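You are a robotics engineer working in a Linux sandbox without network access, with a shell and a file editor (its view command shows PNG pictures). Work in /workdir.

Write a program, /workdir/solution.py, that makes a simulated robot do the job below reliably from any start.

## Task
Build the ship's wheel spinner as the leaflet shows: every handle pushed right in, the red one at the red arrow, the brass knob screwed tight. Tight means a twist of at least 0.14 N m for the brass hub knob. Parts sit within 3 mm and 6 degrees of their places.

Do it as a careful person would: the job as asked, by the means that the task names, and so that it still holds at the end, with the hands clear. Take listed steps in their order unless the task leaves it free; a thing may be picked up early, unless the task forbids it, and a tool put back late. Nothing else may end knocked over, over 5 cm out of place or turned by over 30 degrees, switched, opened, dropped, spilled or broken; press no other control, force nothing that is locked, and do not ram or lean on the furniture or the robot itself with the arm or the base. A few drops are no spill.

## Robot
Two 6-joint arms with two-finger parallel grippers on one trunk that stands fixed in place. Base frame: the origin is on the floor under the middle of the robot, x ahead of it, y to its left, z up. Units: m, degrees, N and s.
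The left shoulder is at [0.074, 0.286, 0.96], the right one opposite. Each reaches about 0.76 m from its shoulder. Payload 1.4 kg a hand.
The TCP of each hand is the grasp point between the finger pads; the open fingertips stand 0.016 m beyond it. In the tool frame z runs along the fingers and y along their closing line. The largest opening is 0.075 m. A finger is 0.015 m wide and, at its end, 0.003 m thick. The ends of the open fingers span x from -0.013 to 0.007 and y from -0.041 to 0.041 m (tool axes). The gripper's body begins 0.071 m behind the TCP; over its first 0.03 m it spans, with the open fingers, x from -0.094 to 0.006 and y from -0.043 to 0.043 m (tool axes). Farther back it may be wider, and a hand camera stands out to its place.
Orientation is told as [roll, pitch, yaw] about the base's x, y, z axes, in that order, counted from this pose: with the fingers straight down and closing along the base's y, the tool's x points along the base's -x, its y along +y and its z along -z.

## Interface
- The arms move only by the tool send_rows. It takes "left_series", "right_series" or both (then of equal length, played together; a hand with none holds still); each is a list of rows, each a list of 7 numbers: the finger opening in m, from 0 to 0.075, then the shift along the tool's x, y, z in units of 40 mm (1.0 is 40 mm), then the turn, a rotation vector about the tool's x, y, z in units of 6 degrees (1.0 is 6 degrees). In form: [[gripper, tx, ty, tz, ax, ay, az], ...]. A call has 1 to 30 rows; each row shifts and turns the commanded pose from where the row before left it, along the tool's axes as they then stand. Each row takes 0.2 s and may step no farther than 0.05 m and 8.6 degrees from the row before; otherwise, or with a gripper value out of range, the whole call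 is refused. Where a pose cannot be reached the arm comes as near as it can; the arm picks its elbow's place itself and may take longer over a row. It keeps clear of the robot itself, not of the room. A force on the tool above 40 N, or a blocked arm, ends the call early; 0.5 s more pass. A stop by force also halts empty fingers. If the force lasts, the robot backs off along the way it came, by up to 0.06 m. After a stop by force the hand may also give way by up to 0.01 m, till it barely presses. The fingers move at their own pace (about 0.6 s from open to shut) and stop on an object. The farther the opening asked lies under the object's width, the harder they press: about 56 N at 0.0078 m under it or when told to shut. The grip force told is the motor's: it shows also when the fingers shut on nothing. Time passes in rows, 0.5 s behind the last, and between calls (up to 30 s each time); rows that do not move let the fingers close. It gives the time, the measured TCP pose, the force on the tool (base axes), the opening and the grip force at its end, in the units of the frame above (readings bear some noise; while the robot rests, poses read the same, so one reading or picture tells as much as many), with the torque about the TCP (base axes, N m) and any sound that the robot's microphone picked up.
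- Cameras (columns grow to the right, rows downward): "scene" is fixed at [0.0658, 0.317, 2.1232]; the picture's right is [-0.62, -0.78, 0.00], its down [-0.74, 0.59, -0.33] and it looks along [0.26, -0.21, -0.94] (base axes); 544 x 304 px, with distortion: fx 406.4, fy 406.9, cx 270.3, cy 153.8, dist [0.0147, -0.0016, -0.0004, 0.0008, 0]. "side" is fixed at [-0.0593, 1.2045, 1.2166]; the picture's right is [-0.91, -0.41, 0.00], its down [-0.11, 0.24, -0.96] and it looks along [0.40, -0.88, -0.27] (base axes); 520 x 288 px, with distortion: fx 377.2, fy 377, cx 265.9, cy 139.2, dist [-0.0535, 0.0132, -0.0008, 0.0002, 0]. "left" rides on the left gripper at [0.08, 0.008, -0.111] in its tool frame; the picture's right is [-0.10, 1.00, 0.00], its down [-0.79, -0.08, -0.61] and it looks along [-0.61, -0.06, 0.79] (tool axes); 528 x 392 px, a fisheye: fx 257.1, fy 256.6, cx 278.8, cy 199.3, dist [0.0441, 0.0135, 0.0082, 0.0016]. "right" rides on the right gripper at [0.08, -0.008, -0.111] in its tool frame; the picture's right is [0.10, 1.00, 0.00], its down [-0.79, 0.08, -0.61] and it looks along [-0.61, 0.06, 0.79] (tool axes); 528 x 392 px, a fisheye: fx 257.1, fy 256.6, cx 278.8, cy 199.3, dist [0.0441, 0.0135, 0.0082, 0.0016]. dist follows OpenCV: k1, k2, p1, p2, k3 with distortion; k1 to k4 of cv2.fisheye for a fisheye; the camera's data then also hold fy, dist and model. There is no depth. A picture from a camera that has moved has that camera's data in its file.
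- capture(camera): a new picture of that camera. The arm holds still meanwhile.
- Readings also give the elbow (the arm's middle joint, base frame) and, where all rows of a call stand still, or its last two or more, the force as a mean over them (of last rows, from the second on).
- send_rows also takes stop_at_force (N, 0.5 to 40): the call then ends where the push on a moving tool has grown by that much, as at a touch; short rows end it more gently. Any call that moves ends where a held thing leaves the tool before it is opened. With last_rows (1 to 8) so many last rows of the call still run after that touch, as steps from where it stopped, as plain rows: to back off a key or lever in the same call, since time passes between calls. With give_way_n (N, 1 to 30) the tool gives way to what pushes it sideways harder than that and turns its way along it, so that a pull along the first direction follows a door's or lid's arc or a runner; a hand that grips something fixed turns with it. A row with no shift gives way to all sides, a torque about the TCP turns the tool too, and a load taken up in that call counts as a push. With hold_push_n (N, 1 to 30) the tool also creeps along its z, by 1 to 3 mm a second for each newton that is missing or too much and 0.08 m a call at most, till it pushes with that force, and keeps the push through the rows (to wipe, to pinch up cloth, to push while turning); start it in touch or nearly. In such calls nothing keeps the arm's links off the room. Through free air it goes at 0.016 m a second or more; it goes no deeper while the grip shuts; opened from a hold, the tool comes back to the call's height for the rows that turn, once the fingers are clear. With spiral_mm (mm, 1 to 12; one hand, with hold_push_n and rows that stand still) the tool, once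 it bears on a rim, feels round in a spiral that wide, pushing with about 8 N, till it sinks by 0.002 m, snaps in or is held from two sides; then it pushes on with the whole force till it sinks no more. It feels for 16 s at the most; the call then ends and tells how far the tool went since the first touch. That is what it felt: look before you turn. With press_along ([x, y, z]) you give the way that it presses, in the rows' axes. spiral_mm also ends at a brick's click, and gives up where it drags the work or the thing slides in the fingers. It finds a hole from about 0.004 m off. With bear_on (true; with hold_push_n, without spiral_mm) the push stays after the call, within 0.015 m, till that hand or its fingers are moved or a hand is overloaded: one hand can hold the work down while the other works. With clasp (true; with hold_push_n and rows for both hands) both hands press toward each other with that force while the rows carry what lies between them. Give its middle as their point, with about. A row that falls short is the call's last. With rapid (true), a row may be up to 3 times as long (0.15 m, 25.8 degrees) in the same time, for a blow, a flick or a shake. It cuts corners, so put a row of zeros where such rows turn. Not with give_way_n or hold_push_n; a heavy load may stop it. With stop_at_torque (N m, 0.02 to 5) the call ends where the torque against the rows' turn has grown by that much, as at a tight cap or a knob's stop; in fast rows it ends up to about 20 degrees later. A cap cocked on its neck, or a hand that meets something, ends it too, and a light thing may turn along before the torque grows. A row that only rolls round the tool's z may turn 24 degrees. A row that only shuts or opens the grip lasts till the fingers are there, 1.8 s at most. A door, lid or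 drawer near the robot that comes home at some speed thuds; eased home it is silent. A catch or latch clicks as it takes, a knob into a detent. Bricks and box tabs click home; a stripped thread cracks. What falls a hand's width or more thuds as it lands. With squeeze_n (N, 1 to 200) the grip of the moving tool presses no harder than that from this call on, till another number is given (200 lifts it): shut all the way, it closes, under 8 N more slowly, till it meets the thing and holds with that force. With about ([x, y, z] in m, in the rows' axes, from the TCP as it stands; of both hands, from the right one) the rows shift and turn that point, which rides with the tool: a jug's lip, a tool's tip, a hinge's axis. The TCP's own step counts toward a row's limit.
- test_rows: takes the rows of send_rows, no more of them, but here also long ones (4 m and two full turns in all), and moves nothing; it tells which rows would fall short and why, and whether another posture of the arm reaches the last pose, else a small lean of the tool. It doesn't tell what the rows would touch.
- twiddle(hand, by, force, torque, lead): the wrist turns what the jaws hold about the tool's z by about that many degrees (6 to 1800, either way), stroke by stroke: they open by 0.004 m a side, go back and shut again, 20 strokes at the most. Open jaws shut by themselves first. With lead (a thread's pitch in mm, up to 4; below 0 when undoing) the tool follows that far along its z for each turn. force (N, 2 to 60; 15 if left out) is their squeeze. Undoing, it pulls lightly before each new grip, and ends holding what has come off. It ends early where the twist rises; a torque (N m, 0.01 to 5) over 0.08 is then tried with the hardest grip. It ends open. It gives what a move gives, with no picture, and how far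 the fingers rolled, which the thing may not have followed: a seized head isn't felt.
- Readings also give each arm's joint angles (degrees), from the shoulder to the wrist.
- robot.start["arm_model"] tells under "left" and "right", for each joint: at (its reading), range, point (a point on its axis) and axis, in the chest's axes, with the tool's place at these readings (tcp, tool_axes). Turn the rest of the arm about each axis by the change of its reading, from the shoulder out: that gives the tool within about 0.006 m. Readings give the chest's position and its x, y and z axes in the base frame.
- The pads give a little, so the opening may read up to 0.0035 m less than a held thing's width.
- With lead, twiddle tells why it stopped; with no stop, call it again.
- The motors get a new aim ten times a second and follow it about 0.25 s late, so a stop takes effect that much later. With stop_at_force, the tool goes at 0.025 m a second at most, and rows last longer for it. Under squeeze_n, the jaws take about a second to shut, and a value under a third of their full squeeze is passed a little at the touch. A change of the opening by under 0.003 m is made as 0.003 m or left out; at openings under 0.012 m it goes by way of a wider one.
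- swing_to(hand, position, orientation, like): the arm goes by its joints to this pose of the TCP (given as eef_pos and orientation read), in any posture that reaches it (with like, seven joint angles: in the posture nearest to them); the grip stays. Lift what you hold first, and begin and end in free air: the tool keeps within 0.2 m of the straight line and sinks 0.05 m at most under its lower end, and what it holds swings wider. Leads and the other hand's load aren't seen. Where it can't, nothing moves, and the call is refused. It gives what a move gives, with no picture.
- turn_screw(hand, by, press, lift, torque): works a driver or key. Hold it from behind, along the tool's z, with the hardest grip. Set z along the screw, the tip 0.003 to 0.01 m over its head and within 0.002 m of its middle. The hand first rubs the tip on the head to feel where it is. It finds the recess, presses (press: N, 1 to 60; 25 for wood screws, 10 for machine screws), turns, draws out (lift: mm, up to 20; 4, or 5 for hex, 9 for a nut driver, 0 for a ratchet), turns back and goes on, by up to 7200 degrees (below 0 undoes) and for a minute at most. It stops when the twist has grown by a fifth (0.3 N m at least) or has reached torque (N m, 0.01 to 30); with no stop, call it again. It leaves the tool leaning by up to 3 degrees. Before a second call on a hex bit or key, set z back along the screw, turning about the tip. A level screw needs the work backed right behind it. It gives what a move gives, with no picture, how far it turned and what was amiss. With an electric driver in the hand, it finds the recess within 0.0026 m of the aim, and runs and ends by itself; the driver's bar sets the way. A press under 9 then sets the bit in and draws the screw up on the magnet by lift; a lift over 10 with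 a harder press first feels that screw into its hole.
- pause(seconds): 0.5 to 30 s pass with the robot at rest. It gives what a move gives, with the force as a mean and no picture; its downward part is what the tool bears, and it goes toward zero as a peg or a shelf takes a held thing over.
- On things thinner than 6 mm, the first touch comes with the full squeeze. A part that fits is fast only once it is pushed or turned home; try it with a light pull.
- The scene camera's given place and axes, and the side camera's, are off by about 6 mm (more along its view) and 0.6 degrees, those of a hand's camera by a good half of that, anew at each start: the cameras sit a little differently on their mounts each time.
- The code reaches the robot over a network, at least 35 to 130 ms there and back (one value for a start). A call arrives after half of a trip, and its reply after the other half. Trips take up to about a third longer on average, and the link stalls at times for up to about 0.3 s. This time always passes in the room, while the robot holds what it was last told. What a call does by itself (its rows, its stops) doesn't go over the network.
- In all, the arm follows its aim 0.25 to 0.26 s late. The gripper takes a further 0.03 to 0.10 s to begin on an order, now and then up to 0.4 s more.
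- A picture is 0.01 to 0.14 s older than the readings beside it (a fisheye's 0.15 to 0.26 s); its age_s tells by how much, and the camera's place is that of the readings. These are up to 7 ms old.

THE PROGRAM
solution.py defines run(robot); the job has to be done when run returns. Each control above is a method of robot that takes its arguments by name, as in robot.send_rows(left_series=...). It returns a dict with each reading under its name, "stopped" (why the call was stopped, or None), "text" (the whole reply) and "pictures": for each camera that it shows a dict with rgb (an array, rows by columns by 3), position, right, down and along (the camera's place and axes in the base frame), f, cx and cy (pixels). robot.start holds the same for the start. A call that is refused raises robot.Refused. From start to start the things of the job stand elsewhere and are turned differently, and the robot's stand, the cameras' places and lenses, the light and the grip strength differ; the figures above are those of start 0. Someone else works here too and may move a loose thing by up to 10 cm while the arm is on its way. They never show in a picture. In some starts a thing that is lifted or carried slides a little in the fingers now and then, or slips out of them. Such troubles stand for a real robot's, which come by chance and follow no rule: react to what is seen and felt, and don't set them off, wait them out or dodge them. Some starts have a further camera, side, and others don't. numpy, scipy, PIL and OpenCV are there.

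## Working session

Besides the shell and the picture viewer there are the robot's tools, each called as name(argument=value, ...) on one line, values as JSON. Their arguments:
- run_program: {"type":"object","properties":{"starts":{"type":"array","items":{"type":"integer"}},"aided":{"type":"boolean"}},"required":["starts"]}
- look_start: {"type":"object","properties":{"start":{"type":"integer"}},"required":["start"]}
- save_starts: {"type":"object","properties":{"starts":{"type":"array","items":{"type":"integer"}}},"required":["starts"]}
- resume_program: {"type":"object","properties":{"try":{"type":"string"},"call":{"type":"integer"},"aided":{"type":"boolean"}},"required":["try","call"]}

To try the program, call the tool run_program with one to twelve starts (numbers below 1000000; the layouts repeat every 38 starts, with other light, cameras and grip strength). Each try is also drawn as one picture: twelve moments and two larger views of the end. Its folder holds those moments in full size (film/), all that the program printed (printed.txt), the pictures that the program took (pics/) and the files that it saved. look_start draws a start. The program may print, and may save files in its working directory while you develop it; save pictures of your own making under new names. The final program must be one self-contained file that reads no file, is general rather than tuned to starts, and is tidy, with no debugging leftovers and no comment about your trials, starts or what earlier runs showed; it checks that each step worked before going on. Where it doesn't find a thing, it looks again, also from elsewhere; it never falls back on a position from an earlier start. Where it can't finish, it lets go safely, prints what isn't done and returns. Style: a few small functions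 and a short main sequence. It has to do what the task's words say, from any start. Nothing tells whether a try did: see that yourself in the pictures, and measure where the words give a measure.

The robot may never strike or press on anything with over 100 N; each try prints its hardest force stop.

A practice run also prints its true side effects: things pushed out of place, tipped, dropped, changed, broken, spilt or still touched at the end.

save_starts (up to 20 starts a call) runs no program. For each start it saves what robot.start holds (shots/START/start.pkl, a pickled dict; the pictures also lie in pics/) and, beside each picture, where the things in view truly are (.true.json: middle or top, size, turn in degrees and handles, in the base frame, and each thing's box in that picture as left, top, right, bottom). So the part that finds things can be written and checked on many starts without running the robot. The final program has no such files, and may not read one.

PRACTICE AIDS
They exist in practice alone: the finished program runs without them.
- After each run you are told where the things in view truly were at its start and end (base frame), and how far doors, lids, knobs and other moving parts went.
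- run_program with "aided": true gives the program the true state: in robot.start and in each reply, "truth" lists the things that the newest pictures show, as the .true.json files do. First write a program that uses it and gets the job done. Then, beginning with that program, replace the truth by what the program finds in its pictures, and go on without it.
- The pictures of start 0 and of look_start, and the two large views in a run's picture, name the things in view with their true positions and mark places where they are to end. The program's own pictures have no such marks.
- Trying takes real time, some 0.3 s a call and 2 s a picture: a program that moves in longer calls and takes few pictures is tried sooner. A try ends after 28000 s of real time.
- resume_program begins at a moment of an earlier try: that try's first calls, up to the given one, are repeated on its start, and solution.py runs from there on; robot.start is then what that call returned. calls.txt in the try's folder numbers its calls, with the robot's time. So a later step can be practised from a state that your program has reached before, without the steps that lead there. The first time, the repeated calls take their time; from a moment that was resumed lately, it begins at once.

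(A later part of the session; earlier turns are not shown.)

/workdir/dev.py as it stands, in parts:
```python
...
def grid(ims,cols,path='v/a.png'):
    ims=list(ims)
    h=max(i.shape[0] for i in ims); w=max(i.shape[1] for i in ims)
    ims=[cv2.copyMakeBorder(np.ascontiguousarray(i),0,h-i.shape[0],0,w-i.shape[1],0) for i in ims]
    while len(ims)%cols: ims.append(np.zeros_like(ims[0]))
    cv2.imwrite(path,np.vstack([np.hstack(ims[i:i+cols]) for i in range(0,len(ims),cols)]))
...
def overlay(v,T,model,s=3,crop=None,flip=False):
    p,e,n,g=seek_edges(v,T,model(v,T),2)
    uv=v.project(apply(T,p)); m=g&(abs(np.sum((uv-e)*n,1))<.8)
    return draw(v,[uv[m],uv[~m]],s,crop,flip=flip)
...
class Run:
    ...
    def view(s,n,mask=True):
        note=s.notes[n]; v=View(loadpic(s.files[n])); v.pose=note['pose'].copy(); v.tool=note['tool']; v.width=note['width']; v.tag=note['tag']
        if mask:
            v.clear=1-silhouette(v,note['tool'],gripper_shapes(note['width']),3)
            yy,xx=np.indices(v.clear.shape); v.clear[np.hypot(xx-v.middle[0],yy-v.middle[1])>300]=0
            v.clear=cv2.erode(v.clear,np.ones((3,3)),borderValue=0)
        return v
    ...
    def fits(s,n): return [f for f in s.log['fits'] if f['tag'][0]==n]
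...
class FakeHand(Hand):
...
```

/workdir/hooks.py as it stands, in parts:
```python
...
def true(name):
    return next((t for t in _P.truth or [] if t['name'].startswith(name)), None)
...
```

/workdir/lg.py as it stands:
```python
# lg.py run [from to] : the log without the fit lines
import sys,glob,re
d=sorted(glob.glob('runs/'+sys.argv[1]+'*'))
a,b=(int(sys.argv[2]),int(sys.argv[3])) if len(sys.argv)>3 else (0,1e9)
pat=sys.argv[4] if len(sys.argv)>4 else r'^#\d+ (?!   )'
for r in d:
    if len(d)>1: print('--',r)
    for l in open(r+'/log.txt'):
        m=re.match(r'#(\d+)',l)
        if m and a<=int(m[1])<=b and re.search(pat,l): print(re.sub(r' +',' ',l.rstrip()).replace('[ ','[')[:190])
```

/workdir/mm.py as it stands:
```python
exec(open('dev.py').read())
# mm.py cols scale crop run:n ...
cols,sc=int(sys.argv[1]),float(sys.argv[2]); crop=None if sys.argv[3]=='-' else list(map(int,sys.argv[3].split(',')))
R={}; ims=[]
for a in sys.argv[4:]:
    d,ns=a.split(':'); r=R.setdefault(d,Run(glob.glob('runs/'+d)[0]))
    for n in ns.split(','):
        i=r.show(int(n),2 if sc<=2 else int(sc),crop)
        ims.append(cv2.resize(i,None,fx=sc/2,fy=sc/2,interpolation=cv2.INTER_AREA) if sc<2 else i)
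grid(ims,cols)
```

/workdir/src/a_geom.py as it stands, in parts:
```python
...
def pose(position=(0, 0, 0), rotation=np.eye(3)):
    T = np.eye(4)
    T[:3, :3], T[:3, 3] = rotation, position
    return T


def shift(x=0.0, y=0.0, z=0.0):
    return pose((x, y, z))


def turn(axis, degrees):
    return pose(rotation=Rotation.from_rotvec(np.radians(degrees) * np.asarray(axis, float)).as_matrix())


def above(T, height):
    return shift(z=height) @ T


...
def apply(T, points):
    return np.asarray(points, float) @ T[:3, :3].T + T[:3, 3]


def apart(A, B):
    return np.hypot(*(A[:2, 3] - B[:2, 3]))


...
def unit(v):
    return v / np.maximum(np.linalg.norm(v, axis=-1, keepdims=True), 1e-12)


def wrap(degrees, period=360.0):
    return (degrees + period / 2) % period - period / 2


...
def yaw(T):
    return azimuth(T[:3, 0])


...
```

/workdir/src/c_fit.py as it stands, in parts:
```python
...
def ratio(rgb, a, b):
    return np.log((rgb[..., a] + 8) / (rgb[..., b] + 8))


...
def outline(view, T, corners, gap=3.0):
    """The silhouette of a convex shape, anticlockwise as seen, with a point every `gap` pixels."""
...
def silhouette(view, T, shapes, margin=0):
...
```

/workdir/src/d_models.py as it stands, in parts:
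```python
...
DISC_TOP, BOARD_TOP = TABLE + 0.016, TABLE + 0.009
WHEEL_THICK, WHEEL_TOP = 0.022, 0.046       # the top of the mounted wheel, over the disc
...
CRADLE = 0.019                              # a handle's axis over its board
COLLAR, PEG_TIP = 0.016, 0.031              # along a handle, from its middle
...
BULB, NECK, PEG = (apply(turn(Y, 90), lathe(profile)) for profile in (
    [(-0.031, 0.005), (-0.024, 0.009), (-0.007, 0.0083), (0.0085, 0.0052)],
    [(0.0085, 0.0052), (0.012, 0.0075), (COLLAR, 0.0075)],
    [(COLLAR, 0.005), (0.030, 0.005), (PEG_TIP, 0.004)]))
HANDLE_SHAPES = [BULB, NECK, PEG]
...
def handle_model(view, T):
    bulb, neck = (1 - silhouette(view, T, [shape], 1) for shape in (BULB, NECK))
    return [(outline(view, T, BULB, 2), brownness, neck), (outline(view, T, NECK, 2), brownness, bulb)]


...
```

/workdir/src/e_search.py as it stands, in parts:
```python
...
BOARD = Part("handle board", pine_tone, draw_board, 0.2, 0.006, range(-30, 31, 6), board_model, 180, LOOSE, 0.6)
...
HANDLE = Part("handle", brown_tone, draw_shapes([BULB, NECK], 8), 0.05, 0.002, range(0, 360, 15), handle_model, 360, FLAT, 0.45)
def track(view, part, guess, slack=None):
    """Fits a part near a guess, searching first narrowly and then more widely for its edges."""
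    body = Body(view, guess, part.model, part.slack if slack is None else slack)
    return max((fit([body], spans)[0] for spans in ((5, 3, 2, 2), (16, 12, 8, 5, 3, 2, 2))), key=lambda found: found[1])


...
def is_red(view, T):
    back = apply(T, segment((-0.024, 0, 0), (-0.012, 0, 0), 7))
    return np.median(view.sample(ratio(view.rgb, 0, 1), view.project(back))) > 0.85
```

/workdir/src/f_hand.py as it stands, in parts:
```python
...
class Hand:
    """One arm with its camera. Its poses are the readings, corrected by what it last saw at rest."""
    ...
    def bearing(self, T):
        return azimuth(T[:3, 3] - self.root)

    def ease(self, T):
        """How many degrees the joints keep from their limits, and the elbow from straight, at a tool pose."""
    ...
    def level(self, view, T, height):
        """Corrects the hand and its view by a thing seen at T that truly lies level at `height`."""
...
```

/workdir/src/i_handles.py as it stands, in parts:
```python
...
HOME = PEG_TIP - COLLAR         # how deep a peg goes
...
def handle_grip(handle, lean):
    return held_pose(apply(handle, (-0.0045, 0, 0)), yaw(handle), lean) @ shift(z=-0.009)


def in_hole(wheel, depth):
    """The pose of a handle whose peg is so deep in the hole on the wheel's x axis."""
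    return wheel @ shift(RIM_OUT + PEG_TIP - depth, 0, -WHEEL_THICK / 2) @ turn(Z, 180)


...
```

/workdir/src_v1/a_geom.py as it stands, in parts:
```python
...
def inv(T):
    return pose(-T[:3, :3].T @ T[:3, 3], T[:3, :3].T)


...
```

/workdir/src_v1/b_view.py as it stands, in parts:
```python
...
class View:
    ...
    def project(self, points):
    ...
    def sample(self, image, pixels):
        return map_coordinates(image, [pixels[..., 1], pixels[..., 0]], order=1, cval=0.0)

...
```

```bash
cd /workdir && python3 lg.py 026 0 9999 '==|spiral|tip|stopped' | cut -c1-330; grep spiral runs/026_start2/log.txt | cut -c1-600 | head -3
```

```text
#0 == aside [0. 0.]
#4 tip [-11.4 -0.6 -1. ] <depths -11.6/-1>
#9 tip [-2.1 0.7 1.3] <depths -1.8/1>
#12 tip [-2.4 0.6 0.5] <depths -2.6/1>
#13 send_rows stopped: stopped in row 10 (right hand): it sank and bears again, or is held from two sides; the commanded pose is now the measured one
#13 spiral the right tool went since the first touch: [0.0038, 0.0022, -0.0024] | stopped in row 10 (right hand): it sank and bears again, or is held from two sides; the commanded pose is no
#15 tip [-0.2 0.1 -11.3] <depths 0.4/-6>
#22 tip [-16. -18.7 -0. ] <depths -17.4/0>
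#22 == aside [0. -0.0025]
#25 tip [-10.7 -0.3 -0.3] <depths -10.2/-1>
#28 tip [-10.7 0.7 -2.5] <depths -10.4/-3>
#32 tip [-3.2 1.6 -2.4] <depths -2.6/-3>
#35 tip [-3. -0.3 -2.7] <depths -2.4/-3>
#36 send_rows stopped: stopped in row 10 (right hand): it sank and bears again, or is held from two sides; the commanded pose is now the measured one
#36 spiral the right tool went since the first touch: [0.0143, 0.0102, -0.0058] | stopped in row 10 (right hand): it sank and bears again, or is held from two sides; the commanded pose is no
#38 tip [12.2 -0.6 -19.1] <depths 13.6/-14>
#45 tip [-5.8 -14.8 -0.5] <depths -6.8/-1>
#45 == aside [0.0025 0. ]
#48 tip [-10.4 0.6 1.2] <depths -10.0/1>
#51 tip [-11.5 1.4 1.2] <depths -11.0/1>
#55 tip [-3. 3.5 -0.5] <depths -2.6/1>
#60 tip [-3.1 2.3 -0.7] <depths -3.2/0>
#61 send_rows stopped: stopped in row 10 (right hand): it sank and bears again, or is held from two sides; the commanded pose is now the measured one
#61 spiral the right tool went since the first touch: [0.0025, 0.0004, -0.0013] | stopped in row 10 (right hand): it sank and bears again, or is held from two sides; the commanded pose is no
#63 tip [0. 1.4 -6.9] <depths 0.4/-1>
#70 tip [-14.3 -17.5 -1.2] <depths -15.2/-2>
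#70 == aside [0. 0.0025]
#74 tip [-11.5 -1.1 2.4] <depths -10.8/2>
#80 tip [-4.1 -0.3 -0.2] <depths -3.0/0>
#84 tip [-3.2 0.4 2. ] <depths -2.4/2>
#85 spiral the right tool went since the first touch: [0.0137, 0.009, -0.003]
#87 tip [15. -0.6 -5.2] <depths 16.6/-1>
#94 tip [14.8 0.7 0.6] <depths 15.5/-4>
#94 == aside [-0.0025 0. ]
#100 tip [8.1 -0.4 2.9] <depths 8.1/2>
#106 tip [-11.4 -5.6 -0.1] <depths -10.7/-1>
#109 tip [-13.1 -2.4 -1.8] <depths -12.3/-2>
#113 tip [-3.8 -1.7 -0.4] <depths -3.1/-1>
#114 send_rows stopped: stopped in row 10 (right hand): it sank and bears again, or is held from two sides; the commanded pose is now the measured one
#114 spiral the right tool went since the first touch: [0.0051, 0.0044, -0.0027] | stopped in row 10 (right hand): it sank and bears again, or is held from two sides; the commanded pose is n
#116 tip [-0.9 -1.8 -13.1] <depths -0.3/-9>
#123 tip [-15. -17.1 -0.1] <depths -16.0/-1>
#123 == aside [0. 0.]
#127 tip [-11.1 0.1 0.3] <depths -10.6/0>
#131 tip [-2.5 -0.8 -0.5] <depths -2.0/0>
#132 send_rows stopped: stopped in row 10 (right hand): it sank and bears again, or is held from two sides; the commanded pose is now the measured one
#132 spiral the right tool went since the first touch: [0.0075, 0.0048, -0.0003] | stopped in row 10 (right hand): it sank and bears again, or is held from two sides; the commanded pose is n
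#134 tip [14.4 -1.4 -5.6] <depths 16.0/0>
#141 tip [-10.2 -9.5 -2.7] <depths -10.3/-2>
#141 == aside [0.002 0.002]
#145 tip [-12.1 -0.3 1.5] <depths -11.7/2>
#148 tip [-12.3 -0.2 1.5] <depths -11.7/2>
#151 tip [-12.4 2.8 1.6] <depths -12.0/4>
#155 tip [-2.8 3.6 2.6] <depths -2.2/5>
#158 tip [-2.6 1.4 2.6] <depths -1.8/5>
#159 send_rows stopped: stopped in row 10 (right hand): it sank and bears again, or is held from two sides; the commanded pose is now the measured one
#159 spiral the right tool went since the first touch: [0.0076, 0.0055, -0.0005] | stopped in row 10 (right hand): it sank and bears again, or is held from two sides; the commanded pose is n
#161 tip [13.9 -0.3 -7.5] <depths 16.0/-1>
#168 tip [6.2 -0.2 1.7] <depths 6.5/-3>
#168 == aside [-0.002 -0.002]
#174 tip [-10.8 -6.5 -2.5] <depths -11.1/-2>
#177 tip [-10.9 -4. -2. ] <depths -11.2/-2>
#180 tip [-12.3 -1.4 -1.4] <depths -12.8/-1>
#184 tip [-2.1 -1.6 -1.4] <depths -2.2/0>
#185 spiral the right tool went since the first touch: [0.0105, 0.0081, -0.0007]
#187 tip [0. -1.5 -9.2] <depths 0.7/-4>
#194 tip [-0.9 -4. -8.8] <depths 0.3/-13>
#194 == aside [0. 0.]
#200 tip [-12.7 -3.4 -0.6] <depths -12.0/-3>
#204 tip [-13.4 -1.1 -0.5] <depths -12.2/-2>
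#209 tip [-4.1 0.6 -1.7] <depths -3.1/-3>
#212 tip [-2.8 0.8 -0.6] <depths -1.7/-2>
#213 spiral the right tool went since the first touch: [0.0096, 0.0053, -0.001]
#215 tip [8.5 -1.5 -3.1] <depths 9.2/-1>
#222 tip [14.4 -0.8 -0.9] <depths 14.4/-6>
#13 spiral the right tool went since the first touch: [0.0038, 0.0022, -0.0024] | stopped in row 10 (right hand): it sank and bears again, or is held from two sides; the commanded pose is now the measured one
#36 spiral the right tool went since the first touch: [0.0143, 0.0102, -0.0058] | stopped in row 10 (right hand): it sank and bears again, or is held from two sides; the commanded pose is now the measured one
#61 spiral the right tool went since the first touch: [0.0025, 0.0004, -0.0013] | stopped in row 10 (right hand): it sank and bears again, or is held from two sides; the commanded pose is now the measured one
```

```bash
cd /workdir && cat > h3.py <<'EOF'
exec(open('dev.py').read())
for d in sorted(glob.glob('runs/02[345]_*')):
    r=Run(d); last=None; out=[]
    for n,note in r.notes.items():
        if note['tag'][1]=='right' and .013<note['width']<.02:
            F=[f for f in r.fits(n) if f['model']=='handle_model']
            if not F: continue
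            f=max(F,key=lambda f:f['q']); tool=f['pose']@inv(note['mount'])
            v=r.view(n); v.pose=f['pose']
            H=inv(tool)@f['T']; ax=H[:3,0]
            # free refit from the centred guess
            G=H.copy(); G[1,3]=0; x=unit(ax*[1,0,1]); G[:3,:3]=np.column_stack([x,Y*np.sign(H[1,1]),np.cross(x,Y*np.sign(H[1,1]))])
            T,q=track(v,HANDLE,tool@G,[.002,.001,.002,0,4,3]); K=inv(tool)@T
            row=[n,f['q'],H[1,3]*1e3,np.degrees(ax[1]),apply(H,(PEG_TIP,0,0))[1]*1e3,q,K[1,3]*1e3,np.degrees(K[1,0]),apply(K,(PEG_TIP,0,0))[1]*1e3,K[0,3]*1e3,K[2,3]*1e3,np.degrees(np.arctan2(K[2,0],-K[0,0])),is_red(v,f['T']),note['width']*1e3]
            if last is None or n-last>12: out.append([])
            out[-1].append(row); last=n
    for o in out:
        o=np.array(o,float); print(d[5:],int(o[0,0]),len(o),'first',o[0,1:5].round(1),'med',np.median(o[:,1:],0).round(1),'sd',o[:,[8,9,10,11]].std(0).round(1))
EOF
python3 h3.py
```

```text
023_start0 350 10 first [0.8 0.  1.1 0.6] med [ 0.9  0.1  0.8  0.5  0.9  0.   0.3  0.2 -4.   9.9 20.2  1.  16.4] sd [0.2 0.2 0.4 0.3]
023_start4 468 7 first [0.9 0.4 0.3 0.6] med [ 0.8  0.4  0.3  0.5  0.8  0.2  0.   0.2 -6.1 10.  19.1  1.  16.3] sd [0.2 0.1 0.1 0.2]
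025_start0 380 7 first [0.8 0.4 0.6 0.7] med [ 0.9  0.4  0.4  0.7  0.9  0.2 -0.   0.3 -7.  11.2 19.4  1.  16.4] sd [0.2 0.2 0.2 0.5]
025_start0 442 10 first [0.6 0.2 0.3 0.4] med [ 0.6  0.4  0.1  0.4  0.7  0.1 -0.5 -0.1 -4.1 11.4 19.5  0.  16.4] sd [0.3 0.5 0.9 2.5]
025_start10 348 33 first [0.8 0.9 2.4 2.2] med [ 0.8  0.7  1.4  1.5  0.9  0.1 -0.6 -0.2 -5.1 12.  33.5  1.  16.5] sd [0.4 0.2 0.2 1.1]
025_start2 321 22 first [1.  0.1 1.7 1. ] med [ 1.  -0.   0.7  0.3  1.  -0.2  0.3  0.  -5.2 11.4 19.1  1.  16.6] sd [0.4 0.3 0.4 0.6]
025_start2 437 11 first [0.6 0.1 2.9 1.7] med [ 0.5  0.5  2.3  1.7  0.6  0.   0.3  0.2 -6.1  8.8 17.5  0.  16.6] sd [0.5 0.5 0.7 1.7]
025_start4 329 15 first [ 0.9  0.  -0.4 -0.2] med [ 0.9  0.1 -0.1  0.   0.9  0.1 -0.4 -0.1 -4.5  9.6 18.8  1.  16.3] sd [0.3 0.1 0.2 0.8]
025_start4 438 16 first [0.6 0.6 2.5 1.9] med [ 0.6  0.6  2.2  1.8  0.7 -0.1  0.1 -0.1 -5.8 10.  16.8  0.  16.3] sd [0.2 0.4 0.7 2.3]
025_start4 651 13 first [ 0.5 -0.4 -1.3 -1.1] med [ 0.4 -0.2 -1.6 -1.1  0.5  0.2 -0.7 -0.3 -6.2 12.3 17.4  0.  16.3] sd [0.4 0.4 0.6 1.7]
025_start6 434 14 first [1.  0.3 0.8 0.7] med [ 0.8  0.4  0.5  0.7  0.8  0.1 -0.6 -0.2 -5.1 10.9 18.8  1.  16.4] sd [0.4 0.2 0.3 0.4]
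025_start6 533 34 first [0.5 0.1 3.1 1.8] med [ 0.6  0.9  1.9  1.9  0.8  0.1  0.1  0.1 -2.2 10.8 42.3  0.  16.8] sd [0.3 0.8 0.7 2.6]
025_start6 736 7 first [ 0.4 -0.1 -0.5 -0.4] med [ 0.7  0.1 -0.9 -0.4  0.7  0.2 -0.7 -0.2 -3.8 11.7 40.3  0.  16.4] sd [0.2 0.4 0.4 1.5]
025_start6 868 56 first [ 0.3 -1.9 -7.4 -5.9] med [ 0.7 -2.5 -6.5 -6.   0.7  0.  -0.  -0.  -0.8  9.8 41.5  0.  16.4] sd [0.1 0.1 0.2 0.9]
```

```bash
cd /workdir && cat > h4.py <<'EOF'
exec(open('dev.py').read())
rows=[]
for s in range(38):
    T={}
    for f in glob.glob(f'shots/{s}/pics/*.true.json'):
        for t in json.load(open(f))['things']: T[(t['name'],tuple(t['centre']))]=t
    B=[t for t in T.values() if t['name']=='handle board']
    H=[t for t in T.values() if 'wheel handle' in t['name']]
    if not B or len(H)<2: print(s,'none'); continue
    B=B[0]; F=shift(*B['centre'])@turn(Z,wrap(B['yaw']+90))
    P=apply(inv(F),[h['centre'] for h in H])*1e3
    rows+=list(P); 
    print(s,len(H),B['yaw'],' '.join(f"{'R' if 'red' in h['name'] else ''}({p[0]:.0f},{p[1]:.0f})" for h,p in zip(H,P)))
EOF
python3 h4.py
```

```text
0 6 -90.0 (-80,63) (-80,-62) (-22,63) R(-22,-62) (36,63) (36,-62)
1 6 -90.0 (-80,63) (-80,-62) (-22,63) R(-22,-62) (36,63) (36,-62)
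2 6 -91.0 (-80,64) (-80,-61) (-22,64) R(-22,-61) (36,64) (36,-61)
3 6 -90.0 (-80,63) (-80,-62) (-22,63) R(-22,-62) (36,63) (36,-62)
4 6 -90.0 (-80,63) (-80,-62) (-22,63) R(-22,-62) (36,63) (36,-62)
5 6 -89.0 (-80,63) (-80,-62) (-22,63) R(-22,-62) (36,63) (36,-62)
6 6 -85.0 (-80,64) (-81,-61) (-23,63) R(-22,-61) (36,63) (36,-61)
7 6 -90.0 (-80,64) (-81,-61) (-22,64) R(-23,-61) (36,64) (35,-61)
8 6 -89.0 (-80,63) (-80,-62) (-22,63) R(-22,-62) (36,63) (36,-62)
9 6 -86.0 (-80,64) (-80,-61) (-22,64) R(-22,-62) (37,64) (36,-62)
10 6 -92.0 (-79,63) (-80,-62) (-22,63) R(-22,-62) (36,63) (36,-62)
11 6 -91.0 (-80,64) (-81,-61) (-22,64) R(-23,-61) (36,63) (35,-62)
12 6 -88.0 (-79,64) (-80,-61) (-21,64) R(-22,-61) (36,64) (36,-61)
13 6 -85.0 (-80,63) (-81,-61) (-22,63) R(-23,-62) (36,62) (35,-62)
14 6 -90.0 (-80,64) (-80,-61) (-22,63) R(-22,-62) (36,63) (36,-62)
15 6 -90.0 (-80,63) (-81,-62) (-22,63) R(-23,-62) (36,63) (35,-62)
16 6 -89.0 (-80,63) (-80,-62) (-22,63) R(-22,-62) (36,62) (36,-63)
17 6 -91.0 (-81,63) (-80,-62) (-23,63) R(-22,-62) (35,64) (36,-61)
18 6 -95.0 (-81,63) (-80,-62) (-23,63) R(-22,-62) (36,63) (36,-61)
19 6 -86.0 (-80,64) (-80,-62) (-22,64) R(-22,-62) (36,64) (36,-62)
20 6 -88.0 (-80,64) (-80,-61) (-22,63) R(-22,-61) (36,63) (36,-62)
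21 6 -89.0 (-80,63) (-80,-62) (-22,63) R(-22,-62) (36,63) (36,-62)
22 6 -89.0 (-80,62) (-80,-63) (-22,62) R(-22,-63) (36,63) (36,-62)
23 6 -92.0 (-79,63) (-81,-62) (-21,63) R(-23,-62) (37,62) (35,-63)
24 6 -91.0 (-80,64) (-81,-61) (-22,64) R(-23,-61) (36,63) (35,-62)
25 6 -90.0 (-80,62) (-80,-63) (-22,63) R(-22,-62) (36,63) (36,-62)
26 6 -95.0 (-80,63) (-80,-61) (-22,63) R(-23,-61) (37,63) (36,-62)
27 6 -88.0 (-80,63) (-79,-62) (-22,63) R(-21,-62) (36,63) (37,-62)
28 6 -95.0 (-81,63) (-80,-62) (-23,63) R(-22,-61) (36,63) (35,-61)
29 6 -88.0 (-80,64) (-80,-61) (-22,64) R(-22,-61) (36,64) (35,-61)
30 6 -89.0 (-80,63) (-80,-62) (-22,63) R(-22,-62) (36,63) (36,-62)
31 6 -91.0 (-80,63) (-79,-62) (-22,63) R(-21,-62) (36,64) (37,-61)
32 6 -90.0 (-80,63) (-80,-62) (-22,63) R(-22,-62) (36,63) (36,-62)
33 6 -88.0 (-80,63) (-79,-62) (-22,64) R(-21,-61) (36,64) (37,-61)
34 6 -84.0 (-81,64) (-80,-62) (-22,64) R(-22,-62) (36,64) (36,-61)
35 6 -90.0 (-80,64) (-80,-61) (-22,64) R(-22,-61) (36,64) (36,-61)
36 none
37 6 -96.0 (-80,64) (-80,-62) (-22,63) R(-22,-62) (36,63) (36,-62)
```

```bash
cd /workdir && cat > h5.py <<'EOF'
exec(open('dev.py').read())
from multiprocessing import Pool
CR=[shift(x,y,CRADLE)@turn(Z,90) for x in (-.08,-.022,.036) for y in (.0632,-.0618)]
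def cases():
    out=[]
    for d in sorted(glob.glob('runs/02[345]_*')):
        r=Run(d)
        for n,note in r.notes.items():
            if note['tag'][1]!='right' or note['width']<.03: continue
            F=[f for f in r.fits(n) if f['model']=='board_model']
            if not F: continue
            f=max(F,key=lambda f:f['q'])
            if f['q']<.9: continue
            v=r.view(n); v.pose=f['pose']; B=f['T']
            if abs(wrap(yaw(B)))>90: B=B@turn(Z,180)
            tb=[t for t in note['truth'] or [] if t['name']=='handle board']
            th=[t for t in note['truth'] or [] if 'wheel handle' in t['name']]
            if not tb: continue
            TB=shift(*tb[0]['centre'][:2],BOARD_TOP)@turn(Z,tb[0]['yaw']+90)
            for C in CR:
                px=v.project(apply(B@C,[(-.03,0,0),(.02,0,0)]))
                if v.sample(v.clear,px).min()<.99: continue
                there=[t for t in th if np.linalg.norm((TB@C)[:3,3]-t['centre'])<.005]
                out.append((d,n,v,B@C,bool(there),bool(there) and 'red' in there[0]['name']))
    return out
def matte(v,k):
    w=copy(v); w.rgb=cv2.morphologyEx(v.rgb,cv2.MORPH_OPEN,cv2.getStructuringElement(cv2.MORPH_ELLIPSE,(k,k))); return w
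def logbrown(rgb): return 60*ratio(rgb,0,1)
def model2(view,T):
    return [(p,logbrown,m) for p,_,m in handle_model(view,T)]
if __name__=='__main__':
    C=cases(); C=C[::max(1,len(C)//500)]; print(len(C))
    def one(i):
        d,n,v,T,there,red=C[i]; rng=np.random.default_rng(i)
        G=T@shift(*rng.normal(0,.002,2))@turn(Z,rng.normal(0,2)); row=[there,red,np.linalg.norm(T[:3,3]-v.pose[:3,3]),abs(unit(T[:3,3]-v.pose[:3,3])@T[:3,0]),abs(v.pose[:3,0]@T[:3,0])]
        for w,m in ((v,handle_model),(matte(v,5),handle_model),(matte(v,7),handle_model),(v,model2),(matte(v,7),model2)):
            K,q=track(w,HANDLE._replace(model=m),G); E=inv(T)@K; row+=[q,E[0,3]*1e3,E[1,3]*1e3,yaw(E)]
        return row
    R=np.array(Pool(8).map(one,range(len(C))),float); pickle.dump(R,open('h5.pkl','wb'))
    for name,m in (('brown near endon',(R[:,0]>0)&(R[:,1]==0)&(R[:,2]<.21)&(R[:,4]<.5)),('brown other',(R[:,0]>0)&(R[:,1]==0)&~((R[:,2]<.21)&(R[:,4]<.5))),('red near',(R[:,1]>0)&(R[:,2]<.21)),('red far',(R[:,1]>0)&(R[:,2]>=.21)),('empty',R[:,0]==0)):
        print(name,m.sum())
        for k in range(5):
            A=R[m][:,5+4*k:9+4*k]; print('   ',k,'q',np.percentile(A[:,0],[2,10,50,90,100]).round(2),'med',np.median(A[:,1:],0).round(1),'p90',np.percentile(abs(A[:,1:]),90,axis=0).round(1))
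EOF
nproc; time OMP_NUM_THREADS=1 python3 h5.py
```

```text
2
567
brown near endon 123
    0 q [0.32 0.35 0.48 0.63 0.67] med [ 0.6 -0.5 -0.5] p90 [1.5 1.7 3.6]
    1 q [0.24 0.28 0.43 0.64 0.75] med [ 0.2 -0.6 -0.6] p90 [1.4 2.  6.3]
    2 q [0.24 0.29 0.43 0.67 0.73] med [ 0.2 -0.5 -0.5] p90 [1.4 2.3 4.9]
    3 q [0.33 0.37 0.46 0.55 0.67] med [ 0.1 -0.2 -0.8] p90 [1.7 2.2 5.3]
    4 q [0.25 0.29 0.38 0.58 0.7 ] med [ 0.2 -0.6  0.1] p90 [1.9 3.3 5.3]
brown other 272
    0 q [0.43 0.61 0.73 0.82 0.89] med [ 0.7 -0.3  0.3] p90 [1.6 1.1 1.6]
    1 q [0.46 0.54 0.73 0.84 0.93] med [ 0.6 -0.3  0.3] p90 [1.3 1.2 1.6]
    2 q [0.42 0.53 0.72 0.84 0.92] med [ 0.5 -0.3  0.1] p90 [1.4 1.1 1.4]
    3 q [0.43 0.55 0.69 0.79 0.86] med [ 1.1 -0.1  0.7] p90 [1.9 1.1 2.5]
    4 q [0.36 0.49 0.67 0.78 0.87] med [ 1.1 -0.1  0.3] p90 [1.9 1.2 2.1]
red near 6
    0 q [0.64 0.68 0.74 0.75 0.75] med [ 0.1 -0.4  0.5] p90 [0.4 1.2 1.5]
    1 q [0.55 0.55 0.58 0.61 0.61] med [-0.4 -1.3 -0.8] p90 [0.7 1.6 1.1]
    2 q [0.53 0.54 0.55 0.59 0.61] med [-0.3 -0.9 -0.4] p90 [0.7 1.5 1.1]
    3 q [0.55 0.56 0.62 0.7  0.71] med [ 0.2 -0.4 -1.5] p90 [0.5 0.8 2.9]
    4 q [0.41 0.43 0.47 0.51 0.54] med [-0.4 -0.6 -0.9] p90 [1.4 1.7 1.4]
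red far 14
    0 q [0.79 0.8  0.84 0.86 0.87] med [ 0.6 -0.5  0.3] p90 [0.9 0.7 0.8]
    1 q [0.72 0.75 0.82 0.88 0.89] med [ 0.5 -0.5  0. ] p90 [0.9 0.8 0.6]
    2 q [0.7  0.73 0.82 0.88 0.89] med [ 0.6 -0.5 -0. ] p90 [0.8 0.8 0.5]
    3 q [0.64 0.68 0.78 0.86 0.87] med [ 0.9 -0.4  0. ] p90 [1.2 0.5 0.9]
    4 q [0.65 0.66 0.71 0.87 0.9 ] med [ 0.8 -0.4 -0.6] p90 [1.2 0.5 1.1]
empty 152
    0 q [0.   0.16 0.23 0.31 0.67] med [ 5.9  2.2 -0.4] p90 [10.6  9.8 10.6]
    1 q [0.1  0.14 0.22 0.3  0.69] med [ 5.8  2.4 -0.1] p90 [10.9 10.6  9.8]
    2 q [0.   0.14 0.2  0.28 0.67] med [ 5.3  2.1 -0.6] p90 [11.4 10.2  9.4]
    3 q [0.   0.   0.17 0.22 0.73] med [ 1.7  1.6 -0.5] p90 [9.2 4.8 6.4]
    4 q [0.   0.   0.16 0.22 0.7 ] med [ 1.8  1.1 -0.4] p90 [8.  4.5 5.8]
real	2m3.450s
user	3m31.576s
sys	0m13.836s
```

```bash
cd /workdir && cat > h6.py <<'EOF'
exec(open('dev.py').read())
def with_peg(view,T):
    m=[1-silhouette(view,T,[s],1) for s in HANDLE_SHAPES]
    return [(outline(view,T,BULB,2),brownness,m[1]*m[2]),(outline(view,T,NECK,2),brownness,m[0]*m[2]),(outline(view,T,PEG,2),warmth,m[0]*m[1])]
def with_peg2(view,T):
    m=[1-silhouette(view,T,[s],1) for s in HANDLE_SHAPES]
    return [(outline(view,T,BULB,2),brownness,m[1]*m[2]),(outline(view,T,NECK,2),brownness,m[0]*m[2]),(outline(view,T,PEG,1),lambda c:40*np.log(c[...,0]+12)-20*np.log(c[...,2]+12),m[0]*m[1])]
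ims=[]
for d in sorted(glob.glob('runs/025_*')):
    r=Run(d); last=None; out=[]
    for n,note in r.notes.items():
        if note['tag'][1]=='right' and .013<note['width']<.02:
            F=[f for f in r.fits(n) if f['model']=='handle_model']
            if not F: continue
            f=max(F,key=lambda f:f['q']); tool=f['pose']@inv(note['mount'])
            if last is None or n-last>12:
                out.append([]); H=inv(tool)@f['T']; G=H.copy(); G[1,3]=0; x=unit(H[:3,0]*[1,0,1]); G[:3,:3]=np.column_stack([x,Y*np.sign(H[1,1]),np.cross(x,Y*np.sign(H[1,1]))])
            last=n
            if len(out[-1])>=10: continue
            v=r.view(n); v.pose=f['pose']; row=[n]
            for m in (handle_model,with_peg,with_peg2):
                T,q=track(v,HANDLE._replace(model=m),tool@G,[.002,0,.001,0,2,0]); K=inv(G)@inv(tool)@T
                row+=[q,*apply(K,(PEG_TIP,0,0))[[0,2]]*1e3]
            out[-1].append(row)
            if len(out[-1]) in(2,5):
                c=v.project(T[:3,3]); ims.append(overlay(v,T,with_peg2,3,[c[0]-35,c[1]-50,c[0]+35,c[1]+55]))
    for o in out:
        o=np.array(o,float); print(d[5:],int(o[0,0]),len(o),'med',np.median(o[:,1:],0).round(1),'sd',o[:,[2,3,5,6,8,9]].std(0).round(1))
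grid(ims,8)
EOF
python3 h6.py
```

```text
025_start0 380 7 med [ 0.8 30.5  0.7  0.8 30.6  0.7  0.7 30.6  0.9] sd [0.1 0.2 0.1 0.5 0.3 1.1]
025_start0 442 10 med [ 0.6 30.5  0.1  0.7 30.6  0.4  0.7 30.7  0.9] sd [0.3 0.2 0.3 0.2 0.4 0.4]
025_start10 348 10 med [ 0.9 30.7  0.2  1.  30.6  0.3  1.  30.8  0.7] sd [0.2 0.3 0.1 0.2 0.1 0.6]
025_start2 321 10 med [ 0.8 31.1  0.2  0.7 31.2  0.4  0.7 31.3  0.9] sd [0.2 0.2 0.2 0.3 0.2 0.6]
025_start2 437 10 med [ 0.6 30.8  0.3  0.8 30.8  0.5  0.8 30.9  1.1] sd [0.3 0.1 0.3 0.3 0.2 0.5]
025_start4 329 10 med [ 0.9 30.5  0.2  0.9 30.6  0.3  0.8 30.6  0.5] sd [0.2 0.3 0.2 0.5 0.2 0.8]
025_start4 438 10 med [ 0.6 31.2  0.2  0.7 31.1 -0.   0.6 31.1  0.2] sd [0.4 0.3 0.3 0.4 0.3 0.5]
025_start4 651 10 med [ 0.4 30.4  0.3  0.5 30.4  0.3  0.6 30.6  0.8] sd [0.4 0.3 0.4 0.2 0.5 0.6]
025_start6 434 10 med [ 0.7 30.4  0.4  0.8 30.6  1.   0.8 30.6  1.5] sd [0.2 0.2 0.2 0.5 0.2 0.8]
025_start6 533 10 med [ 0.7 31.2 -0.6  0.8 31.2  0.   0.7 31.2  0. ] sd [0.2 0.4 0.2 0.  0.2 0. ]
025_start6 736 7 med [ 0.6 30.4 -0.3  0.6 30.4 -0.   0.6 30.4 -0. ] sd [0.3 0.3 0.3 0.  0.3 0. ]
025_start6 868 10 med [ 0.6 31.9  0.   0.9 31.9  0.   0.8 31.9  0. ] sd [0.3 0.3 0.3 0.1 0.3 0.1]
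```

View /workdir/v/a.png

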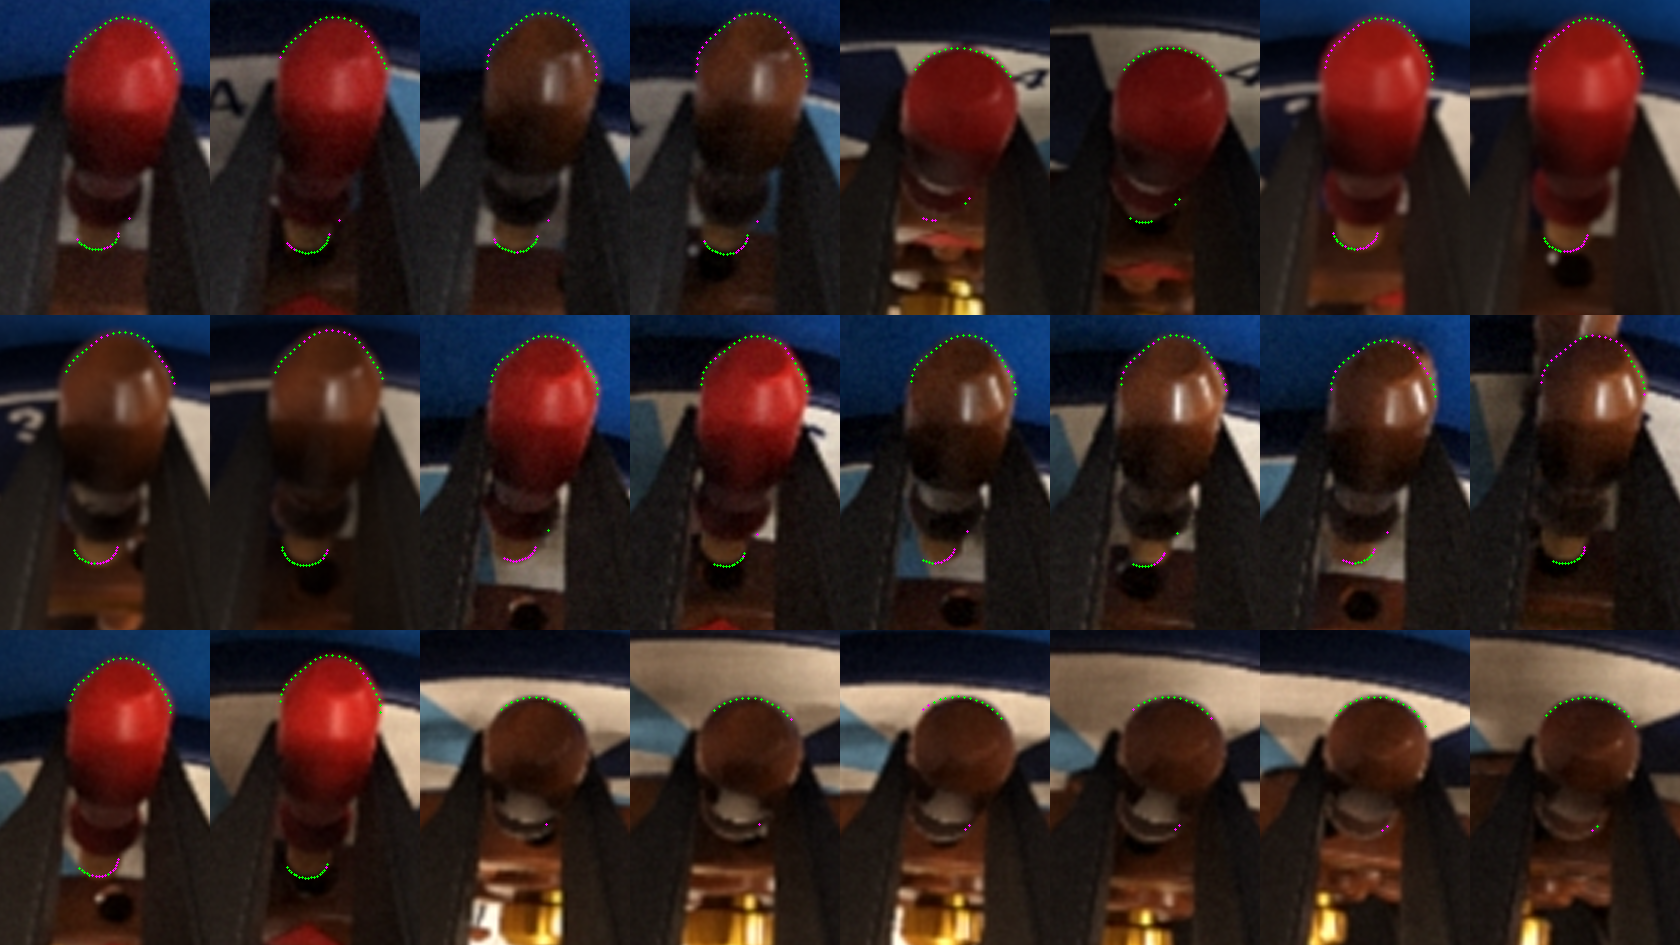

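```bash
cd /workdir && cat > h7.py <<'EOF'
exec(open('dev.py').read())
CR=[shift(x,y,CRADLE)@turn(Z,90) for y in (.0632,-.0618) for x in (-.08,-.022,.036)]
for s in range(38):
    T={}
    for f in glob.glob(f'shots/{s}/pics/*.true.json'):
        for t in json.load(open(f))['things']: T[t['name']]=t
    if 'handle board' not in T: continue
    st=pickle.load(open(f'shots/{s}/start.pkl','rb'))
    h=Hand.__new__(Hand); h.tilt,h.offset=np.eye(3),np.zeros(3)
    h.root=np.array(st["chest position"])+np.array(st["arm_model"]['right']["point"][0])*[1,1,0]
    B=shift(*T['handle board']['centre'][:2],BOARD_TOP)@turn(Z,T['handle board']['yaw']+90)
    base=shift(*T['numbered spinner base']['centre'][:2],DISC_TOP+WHEEL_TOP)
    W=base@turn(Z,h.bearing(base)+180)
    def e(T,l): return min(h.ease(above(handle_grip(T,l),z)) for z in (0,.06))
    print(s,'hole',[round(e(in_hole(W,HOME+.01),l)) for l in (15,20,25,30,35)],'cradles min',[round(min(e(B@c,l) for c in CR)) for l in (15,20,25,30,35)],'@20',[round(e(B@c,20)) for c in CR])
EOF
python3 h7.py
```

```text
0 hole [7, 20, 31, 40, 49] cradles min [-2, 3, 7, 8, 6] @20 [39, 30, 3, 28, 26, 9]
1 hole [-29, 5, 19, 30, 40] cradles min [8, 14, 20, 25, 29] @20 [45, 37, 14, 44, 37, 29]
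2 hole [28, 37, 46, 53, 61] cradles min [4, 7, 7, 5, 3] @20 [39, 30, 7, 23, 24, 8]
3 hole [43, 51, 59, 67, 75] cradles min [30, 28, 24, 20, 16] @20 [49, 44, 37, 28, 28, 28]
4 hole [12, 24, 35, 43, 52] cradles min [20, 24, 28, 28, 28] @20 [45, 38, 24, 37, 36, 27]
5 hole [18, 29, 39, 47, 55] cradles min [19, 23, 26, 26, 26] @20 [45, 38, 23, 35, 34, 26]
6 hole [15, 27, 37, 45, 53] cradles min [10, 8, 5, 2, -3] @20 [38, 30, 13, 17, 18, 8]
7 hole [-34, -1, 15, 27, 37] cradles min [-20, -8, -1, 4, 6] @20 [39, 28, -8, 32, 27, 6]
8 hole [-16, 8, 21, 32, 41] cradles min [15, 21, 26, 31, 36] @20 [47, 40, 21, 46, 40, 33]
9 hole [8, 21, 32, 41, 49] cradles min [17, 21, 25, 26, 25] @20 [45, 37, 21, 36, 34, 26]
10 hole [-76, -57, -39, -8, 11] cradles min [-35, -18, -4, 5, 12] @20 [41, 24, -18, 41, 34, 16]
11 hole [-21, 6, 20, 31, 40] cradles min [6, 13, 19, 24, 29] @20 [45, 37, 13, 44, 38, 29]
12 hole [43, 51, 58, 66, 74] cradles min [19, 16, 13, 9, 5] @20 [40, 37, 29, 16, 18, 19]
13 hole [-2, 14, 26, 36, 45] cradles min [9, 12, 10, 8, 6] @20 [39, 31, 12, 22, 23, 12]
14 hole [0, 16, 27, 37, 46] cradles min [-28, -10, -3, 3, 6] @20 [39, 28, -10, 33, 27, 5]
15 hole [36, 44, 52, 59, 66] cradles min [12, 9, 5, 1, -5] @20 [33, 30, 18, 12, 15, 9]
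16 hole [24, 34, 43, 51, 59] cradles min [22, 26, 27, 27, 27] @20 [45, 39, 26, 35, 34, 27]
17 hole [36, 44, 52, 60, 66] cradles min [30, 27, 23, 19, 15] @20 [49, 44, 38, 27, 27, 27]
18 hole [-41, -12, 9, 22, 33] cradles min [18, 24, 29, 33, 36] @20 [47, 40, 24, 45, 40, 32]
19 hole [19, 30, 39, 48, 55] cradles min [26, 26, 26, 24, 20] @20 [45, 39, 30, 30, 30, 26]
20 hole [-42, -13, 9, 22, 33] cradles min [9, 15, 20, 25, 29] @20 [45, 37, 15, 42, 36, 27]
21 hole [41, 49, 57, 65, 72] cradles min [28, 24, 20, 16, 12] @20 [49, 45, 39, 24, 25, 25]
22 hole [46, 53, 61, 68, 76] cradles min [15, 11, 7, 3, -1] @20 [39, 37, 35, 11, 14, 16]
23 hole [39, 47, 55, 62, 69] cradles min [28, 28, 28, 24, 21] @20 [46, 40, 32, 31, 30, 28]
24 hole [-6, 12, 24, 35, 43] cradles min [13, 19, 24, 28, 31] @20 [45, 38, 19, 43, 37, 28]
25 hole [44, 52, 59, 67, 75] cradles min [12, 9, 5, 1, -3] @20 [35, 34, 33, 9, 12, 14]
26 hole [46, 53, 60, 68, 76] cradles min [20, 17, 13, 8, 4] @20 [45, 42, 37, 17, 19, 20]
27 hole [-6, 12, 25, 35, 44] cradles min [-6, 0, 5, 8, 7] @20 [39, 30, 0, 30, 27, 9]
28 hole [11, 24, 34, 43, 51] cradles min [25, 29, 31, 32, 31] @20 [47, 41, 29, 40, 38, 31]
29 hole [29, 38, 46, 54, 61] cradles min [28, 27, 25, 22, 18] @20 [46, 40, 31, 29, 28, 27]
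30 hole [16, 28, 37, 46, 54] cradles min [24, 26, 25, 25, 22] @20 [45, 38, 27, 32, 31, 26]
31 hole [17, 29, 38, 47, 54] cradles min [30, 30, 30, 28, 24] @20 [47, 41, 33, 34, 33, 30]
32 hole [-17, 7, 21, 32, 41] cradles min [20, 24, 28, 28, 27] @20 [45, 38, 24, 37, 36, 27]
33 hole [-52, -35, -2, 15, 27] cradles min [-38, -31, -14, -4, 3] @20 [39, 22, -31, 38, 29, 6]
34 hole [20, 31, 40, 48, 56] cradles min [8, 6, 3, 0, -5] @20 [37, 30, 11, 17, 19, 6]
35 hole [-56, -39, -7, 12, 24] cradles min [-36, -29, -8, 1, 7] @20 [40, 23, -29, 39, 31, 10]
37 hole [28, 37, 46, 54, 61] cradles min [29, 31, 31, 31, 28] @20 [48, 41, 32, 38, 36, 31]
```

```bash
cd /workdir && cat > h8.py <<'EOF'
exec(open('h5.py').read().split("if __name__")[0])
C=cases(); C=C[::2]; R=[]
for d,n,v,T,there,red in C:
    tone=ratio(v.rgb,0,1); row=[there,red,np.linalg.norm(T[:3,3]-v.pose[:3,3])]
    for G in (T,T@shift(.01),T@shift(-.01),T@shift(0,.006)):
        inside=silhouette(v,G,[BULB],-1)*v.clear>0
        around=(silhouette(v,G,[BULB],10)-silhouette(v,G,HANDLE_SHAPES,3))*v.clear>0
        row+=[np.percentile(tone[inside],30)-np.median(tone[around])]
        if G is T: ex=[np.median(tone[inside]),np.median(tone[around]),np.median(tone[inside])-np.median(tone[around])]
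    R.append(row+ex+[int(d[5:8])*100+int(d[14:]),n])
R=np.array(R,float)
for name,m in (('brown',(R[:,0]>0)&(R[:,1]==0)),('red',R[:,1]>0),('empty',R[:,0]==0)):
    print(name,m.sum()); print(np.percentile(R[m][:,3:10],[0,2,10,50,90,98,100],axis=0).round(2))
print(R[(R[:,0]==0)&(R[:,3]>.06)].round(2)); print(R[(R[:,0]>0)&(R[:,3]<.1)].round(2))
EOF
python3 h8.py
```

```text
brown 395
[[ 0.05 -0.04 -0.01 -0.1   0.44  0.15  0.14]
 [ 0.12  0.02  0.03 -0.04  0.49  0.16  0.18]
 [ 0.15  0.08  0.06 -0.01  0.51  0.22  0.21]
 [ 0.23  0.17  0.1   0.08  0.56  0.27  0.29]
 [ 0.29  0.21  0.16  0.14  0.61  0.33  0.35]
 [ 0.35  0.25  0.21  0.18  0.68  0.36  0.39]
 [ 0.37  0.3   0.28  0.19  0.71  0.41  0.41]]
red 20
[[0.9  0.76 0.38 0.1  1.28 0.22 0.99]
 [0.9  0.77 0.39 0.1  1.28 0.22 0.99]
 [0.91 0.79 0.43 0.15 1.29 0.24 1.03]
 [0.98 0.89 0.62 0.2  1.35 0.29 1.08]
 [1.08 0.92 0.81 0.32 1.5  0.34 1.15]
 [1.1  0.93 0.86 0.47 1.53 0.38 1.17]
 [1.11 0.94 0.88 0.57 1.54 0.38 1.18]]
empty 152
[[-0.07 -0.06 -0.05 -0.05  0.21  0.2  -0.03]
 [-0.04 -0.04 -0.04 -0.04  0.22  0.2  -0.03]
 [-0.04 -0.04 -0.03 -0.04  0.23  0.24 -0.01]
 [-0.01 -0.01 -0.01  0.04  0.29  0.28  0.02]
 [ 0.02  0.01  0.01  0.05  0.37  0.32  0.05]
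 [ 0.03  0.02  0.02  0.05  0.41  0.35  0.08]
 [ 0.32  0.33  0.04  0.17  0.69  0.37  0.38]]
[[   0.      0.      0.29    0.27    0.29    0.01    0.13    0.69    0.35    0.35 2506.   1124.  ]
 [   0.      0.      0.28    0.32    0.33    0.01    0.17    0.69    0.3     0.38 2506.   1138.  ]]
[[   1.      0.      0.18    0.06   -0.02    0.05    0.05    0.51    0.37    0.14 2304.     64.  ]
 [   1.      0.      0.19    0.05   -0.02    0.07    0.03    0.51    0.37    0.14 2304.    129.  ]]
```

```bash
cd /workdir && cat > h9.py <<'EOF'
exec(open('h6.py').read().split('ims=[]')[0])
CR=[shift(x,y,CRADLE)@turn(Z,90) for x in (-.08,-.022,.036) for y in (.0632,-.0618)]
def centred(H):
    G=H.copy(); G[1,3]=0; x=unit(H[:3,0]*[1,0,1]); G[:3,:3]=np.column_stack([x,-Y,np.cross(x,-Y)]); return G
def show(K): return np.r_[K[:3,3]*1e3,np.degrees(np.arctan2(K[2,0],-K[0,0]))].round(1)
for d in sorted(glob.glob('runs/02[35]_*')):
    r=Run(d); last=None; N=[n for n in r.notes if r.notes[n]['tag'][1]=='right']
    for i,n in enumerate(N):
        note=r.notes[n]
        if .013<note['width']<.02 and r.notes[N[i-1]]['width']>.03:
            F=[f for f in r.fits(N[i-1]) if f['model']=='board_model']
            if not F: continue
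            f=max(F,key=lambda f:f['q']); B=f['T']
            # board in the frame of the readings
            p=r.notes[N[i-1]]; toolp=f['pose']@inv(p['mount'])
            h=FakeHand.__new__(FakeHand); h.read=p['read']; h.tilt=toolp[:3,:3]@p['read'][:3,:3].T; h.offset=toolp[:3,3]-p['read'][:3,3]
            v0=r.view(N[i-1]); v0.pose=f['pose']; B=h.level(v0,B,BOARD_TOP)
            tool=note['tool']; C=min(CR,key=lambda c:apart(B@c,tool))
            A=inv(tool)@B@C
            v=r.view(n); T,q=track(v,BOARD,B); Bb=inv(tool)@T@C
            Ks=[]
            for m in N[i+1:i+6]:
                if not .013<r.notes[m]['width']<.02: break
                w=r.view(m); t=r.notes[m]['tool']; T,qq=track(w,HANDLE._replace(model=with_peg),t@centred(A),[.002,0,.001,0,2,0]); Ks.append(inv(t)@T)
            if not Ks: continue
            tip=lambda K:apply(inv(centred(A))@K,(PEG_TIP,0,0))[[0,2]]*1e3-[31,0]
            print(d[5:],n,'A',show(A),'B',show(Bb),round(q,2),'C',np.median([show(K) for K in Ks],0),'tipB',tip(centred(Bb)).round(1),'tipC',np.median([tip(K) for K in Ks],0).round(1))
EOF
python3 h9.py
```

```text
023_start0 350 A [-5.3  0.7 10.  20.1] B [-4.2  0.9 10.1 20. ] 0.98 C [-4.3  0.  10.2 19.6] tipB [-1.   0.4] tipC [-0.9  0.2]
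023_start4 468 A [-5.   1.   9.7 19.9] B [-5.6  0.9  9.5 19.9] 0.99 C [-5.7  0.   9.3 19.6] tipB [ 0.5 -0.4] tipC [ 0.5 -0.8]
025_start0 380 A [-4.3  0.9 10.8 20. ] B [-4.7  0.5 10.8 20. ] 0.98 C [-6.4  0.  10.4 19.5] tipB [ 0.5 -0.1] tipC [ 1.8 -1.5]
025_start0 442 A [-2.3  0.1 10.8 20.2] B [-2.8  0.4 10.8 20.3] 0.96 C [-3.3  0.  10.3 20.3] tipB [ 0.5 -0. ] tipC [ 0.7 -0.7]
025_start10 348 A [-3.2  1.3 10.6 35. ] B [-4.   1.4 10.9 35.1] 0.87 C [-4.2  0.  10.6 35.1] tipB [ 0.9 -0.2] tipC [ 0.8 -0.4]
025_start2 321 A [-3.8  2.  11.7 19.9] B [-5.   1.3 12.1 19.9] 0.98 C [-5.7  0.  12.  19.2] tipB [1.3 0. ] tipC [ 1.8 -0.7]
025_start2 437 A [-5.   1.   8.6 20. ] B [-4.8  0.6  8.2 20. ] 0.93 C [-5.5  0.   8.6 19.4] tipB [-0.4 -0.4] tipC [ 0.4 -0.4]
025_start4 329 A [-4.6  0.5  9.6 20. ] B [-4.4  0.6  9.8 20. ] 0.99 C [-4.1  0.   9.2 19.9] tipB [-0.   0.3] tipC [-0.6 -0.2]
025_start4 438 A [-3.6  0.9  9.6 20. ] B [-4.2  0.7  9.7 20. ] 0.96 C [-4.7  0.  10.2 19.2] tipB [ 0.7 -0.1] tipC [ 1.2 -0.3]
025_start4 651 A [-1.8  0.1 10.6 20. ] B [-1.9  0.7 10.3 19.2] 0.84 C [-4.4  0.  10.8 19.9] tipB [ 0.1 -0.7] tipC [ 2.5 -0.8]
025_start6 434 A [-3.4  1.5 10.6 20. ] B [-4.9  1.3 10.8 20.1] 0.99 C [-4.6  0.  10.2 19.4] tipB [ 1.4 -0.3] tipC [ 1.  -1.2]
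025_start6 533 A [-1.9  0.3  9.7 40.4] B [-8.1  1.3 16.2 41.3] 0.66 C [-2.6  0.   9.8 40.9] tipB [9.  1.4] tipC [ 0.6 -0.1]
025_start6 736 A [-3.5  1.2 11.1 39.9] B [-1.5  1.4  9.2 39.7] 0.78 C [-3.3  0.  10.8 40.1] tipB [-2.7 -0.3] tipC [-0.3  0. ]
025_start6 868 A [-1.9  2.3 10.8 40.2] B [-3.2  1.3 13.2 40.1] 0.81 C [-1.9  0.  10.7 40.5] tipB [2.6 0.9] tipC [-0.  0.]
```

```bash
cd /workdir && python3 mm.py 3 1 - 025_start4:500,510,513 025_start4:706,723,737
```

```text
(no output)
```

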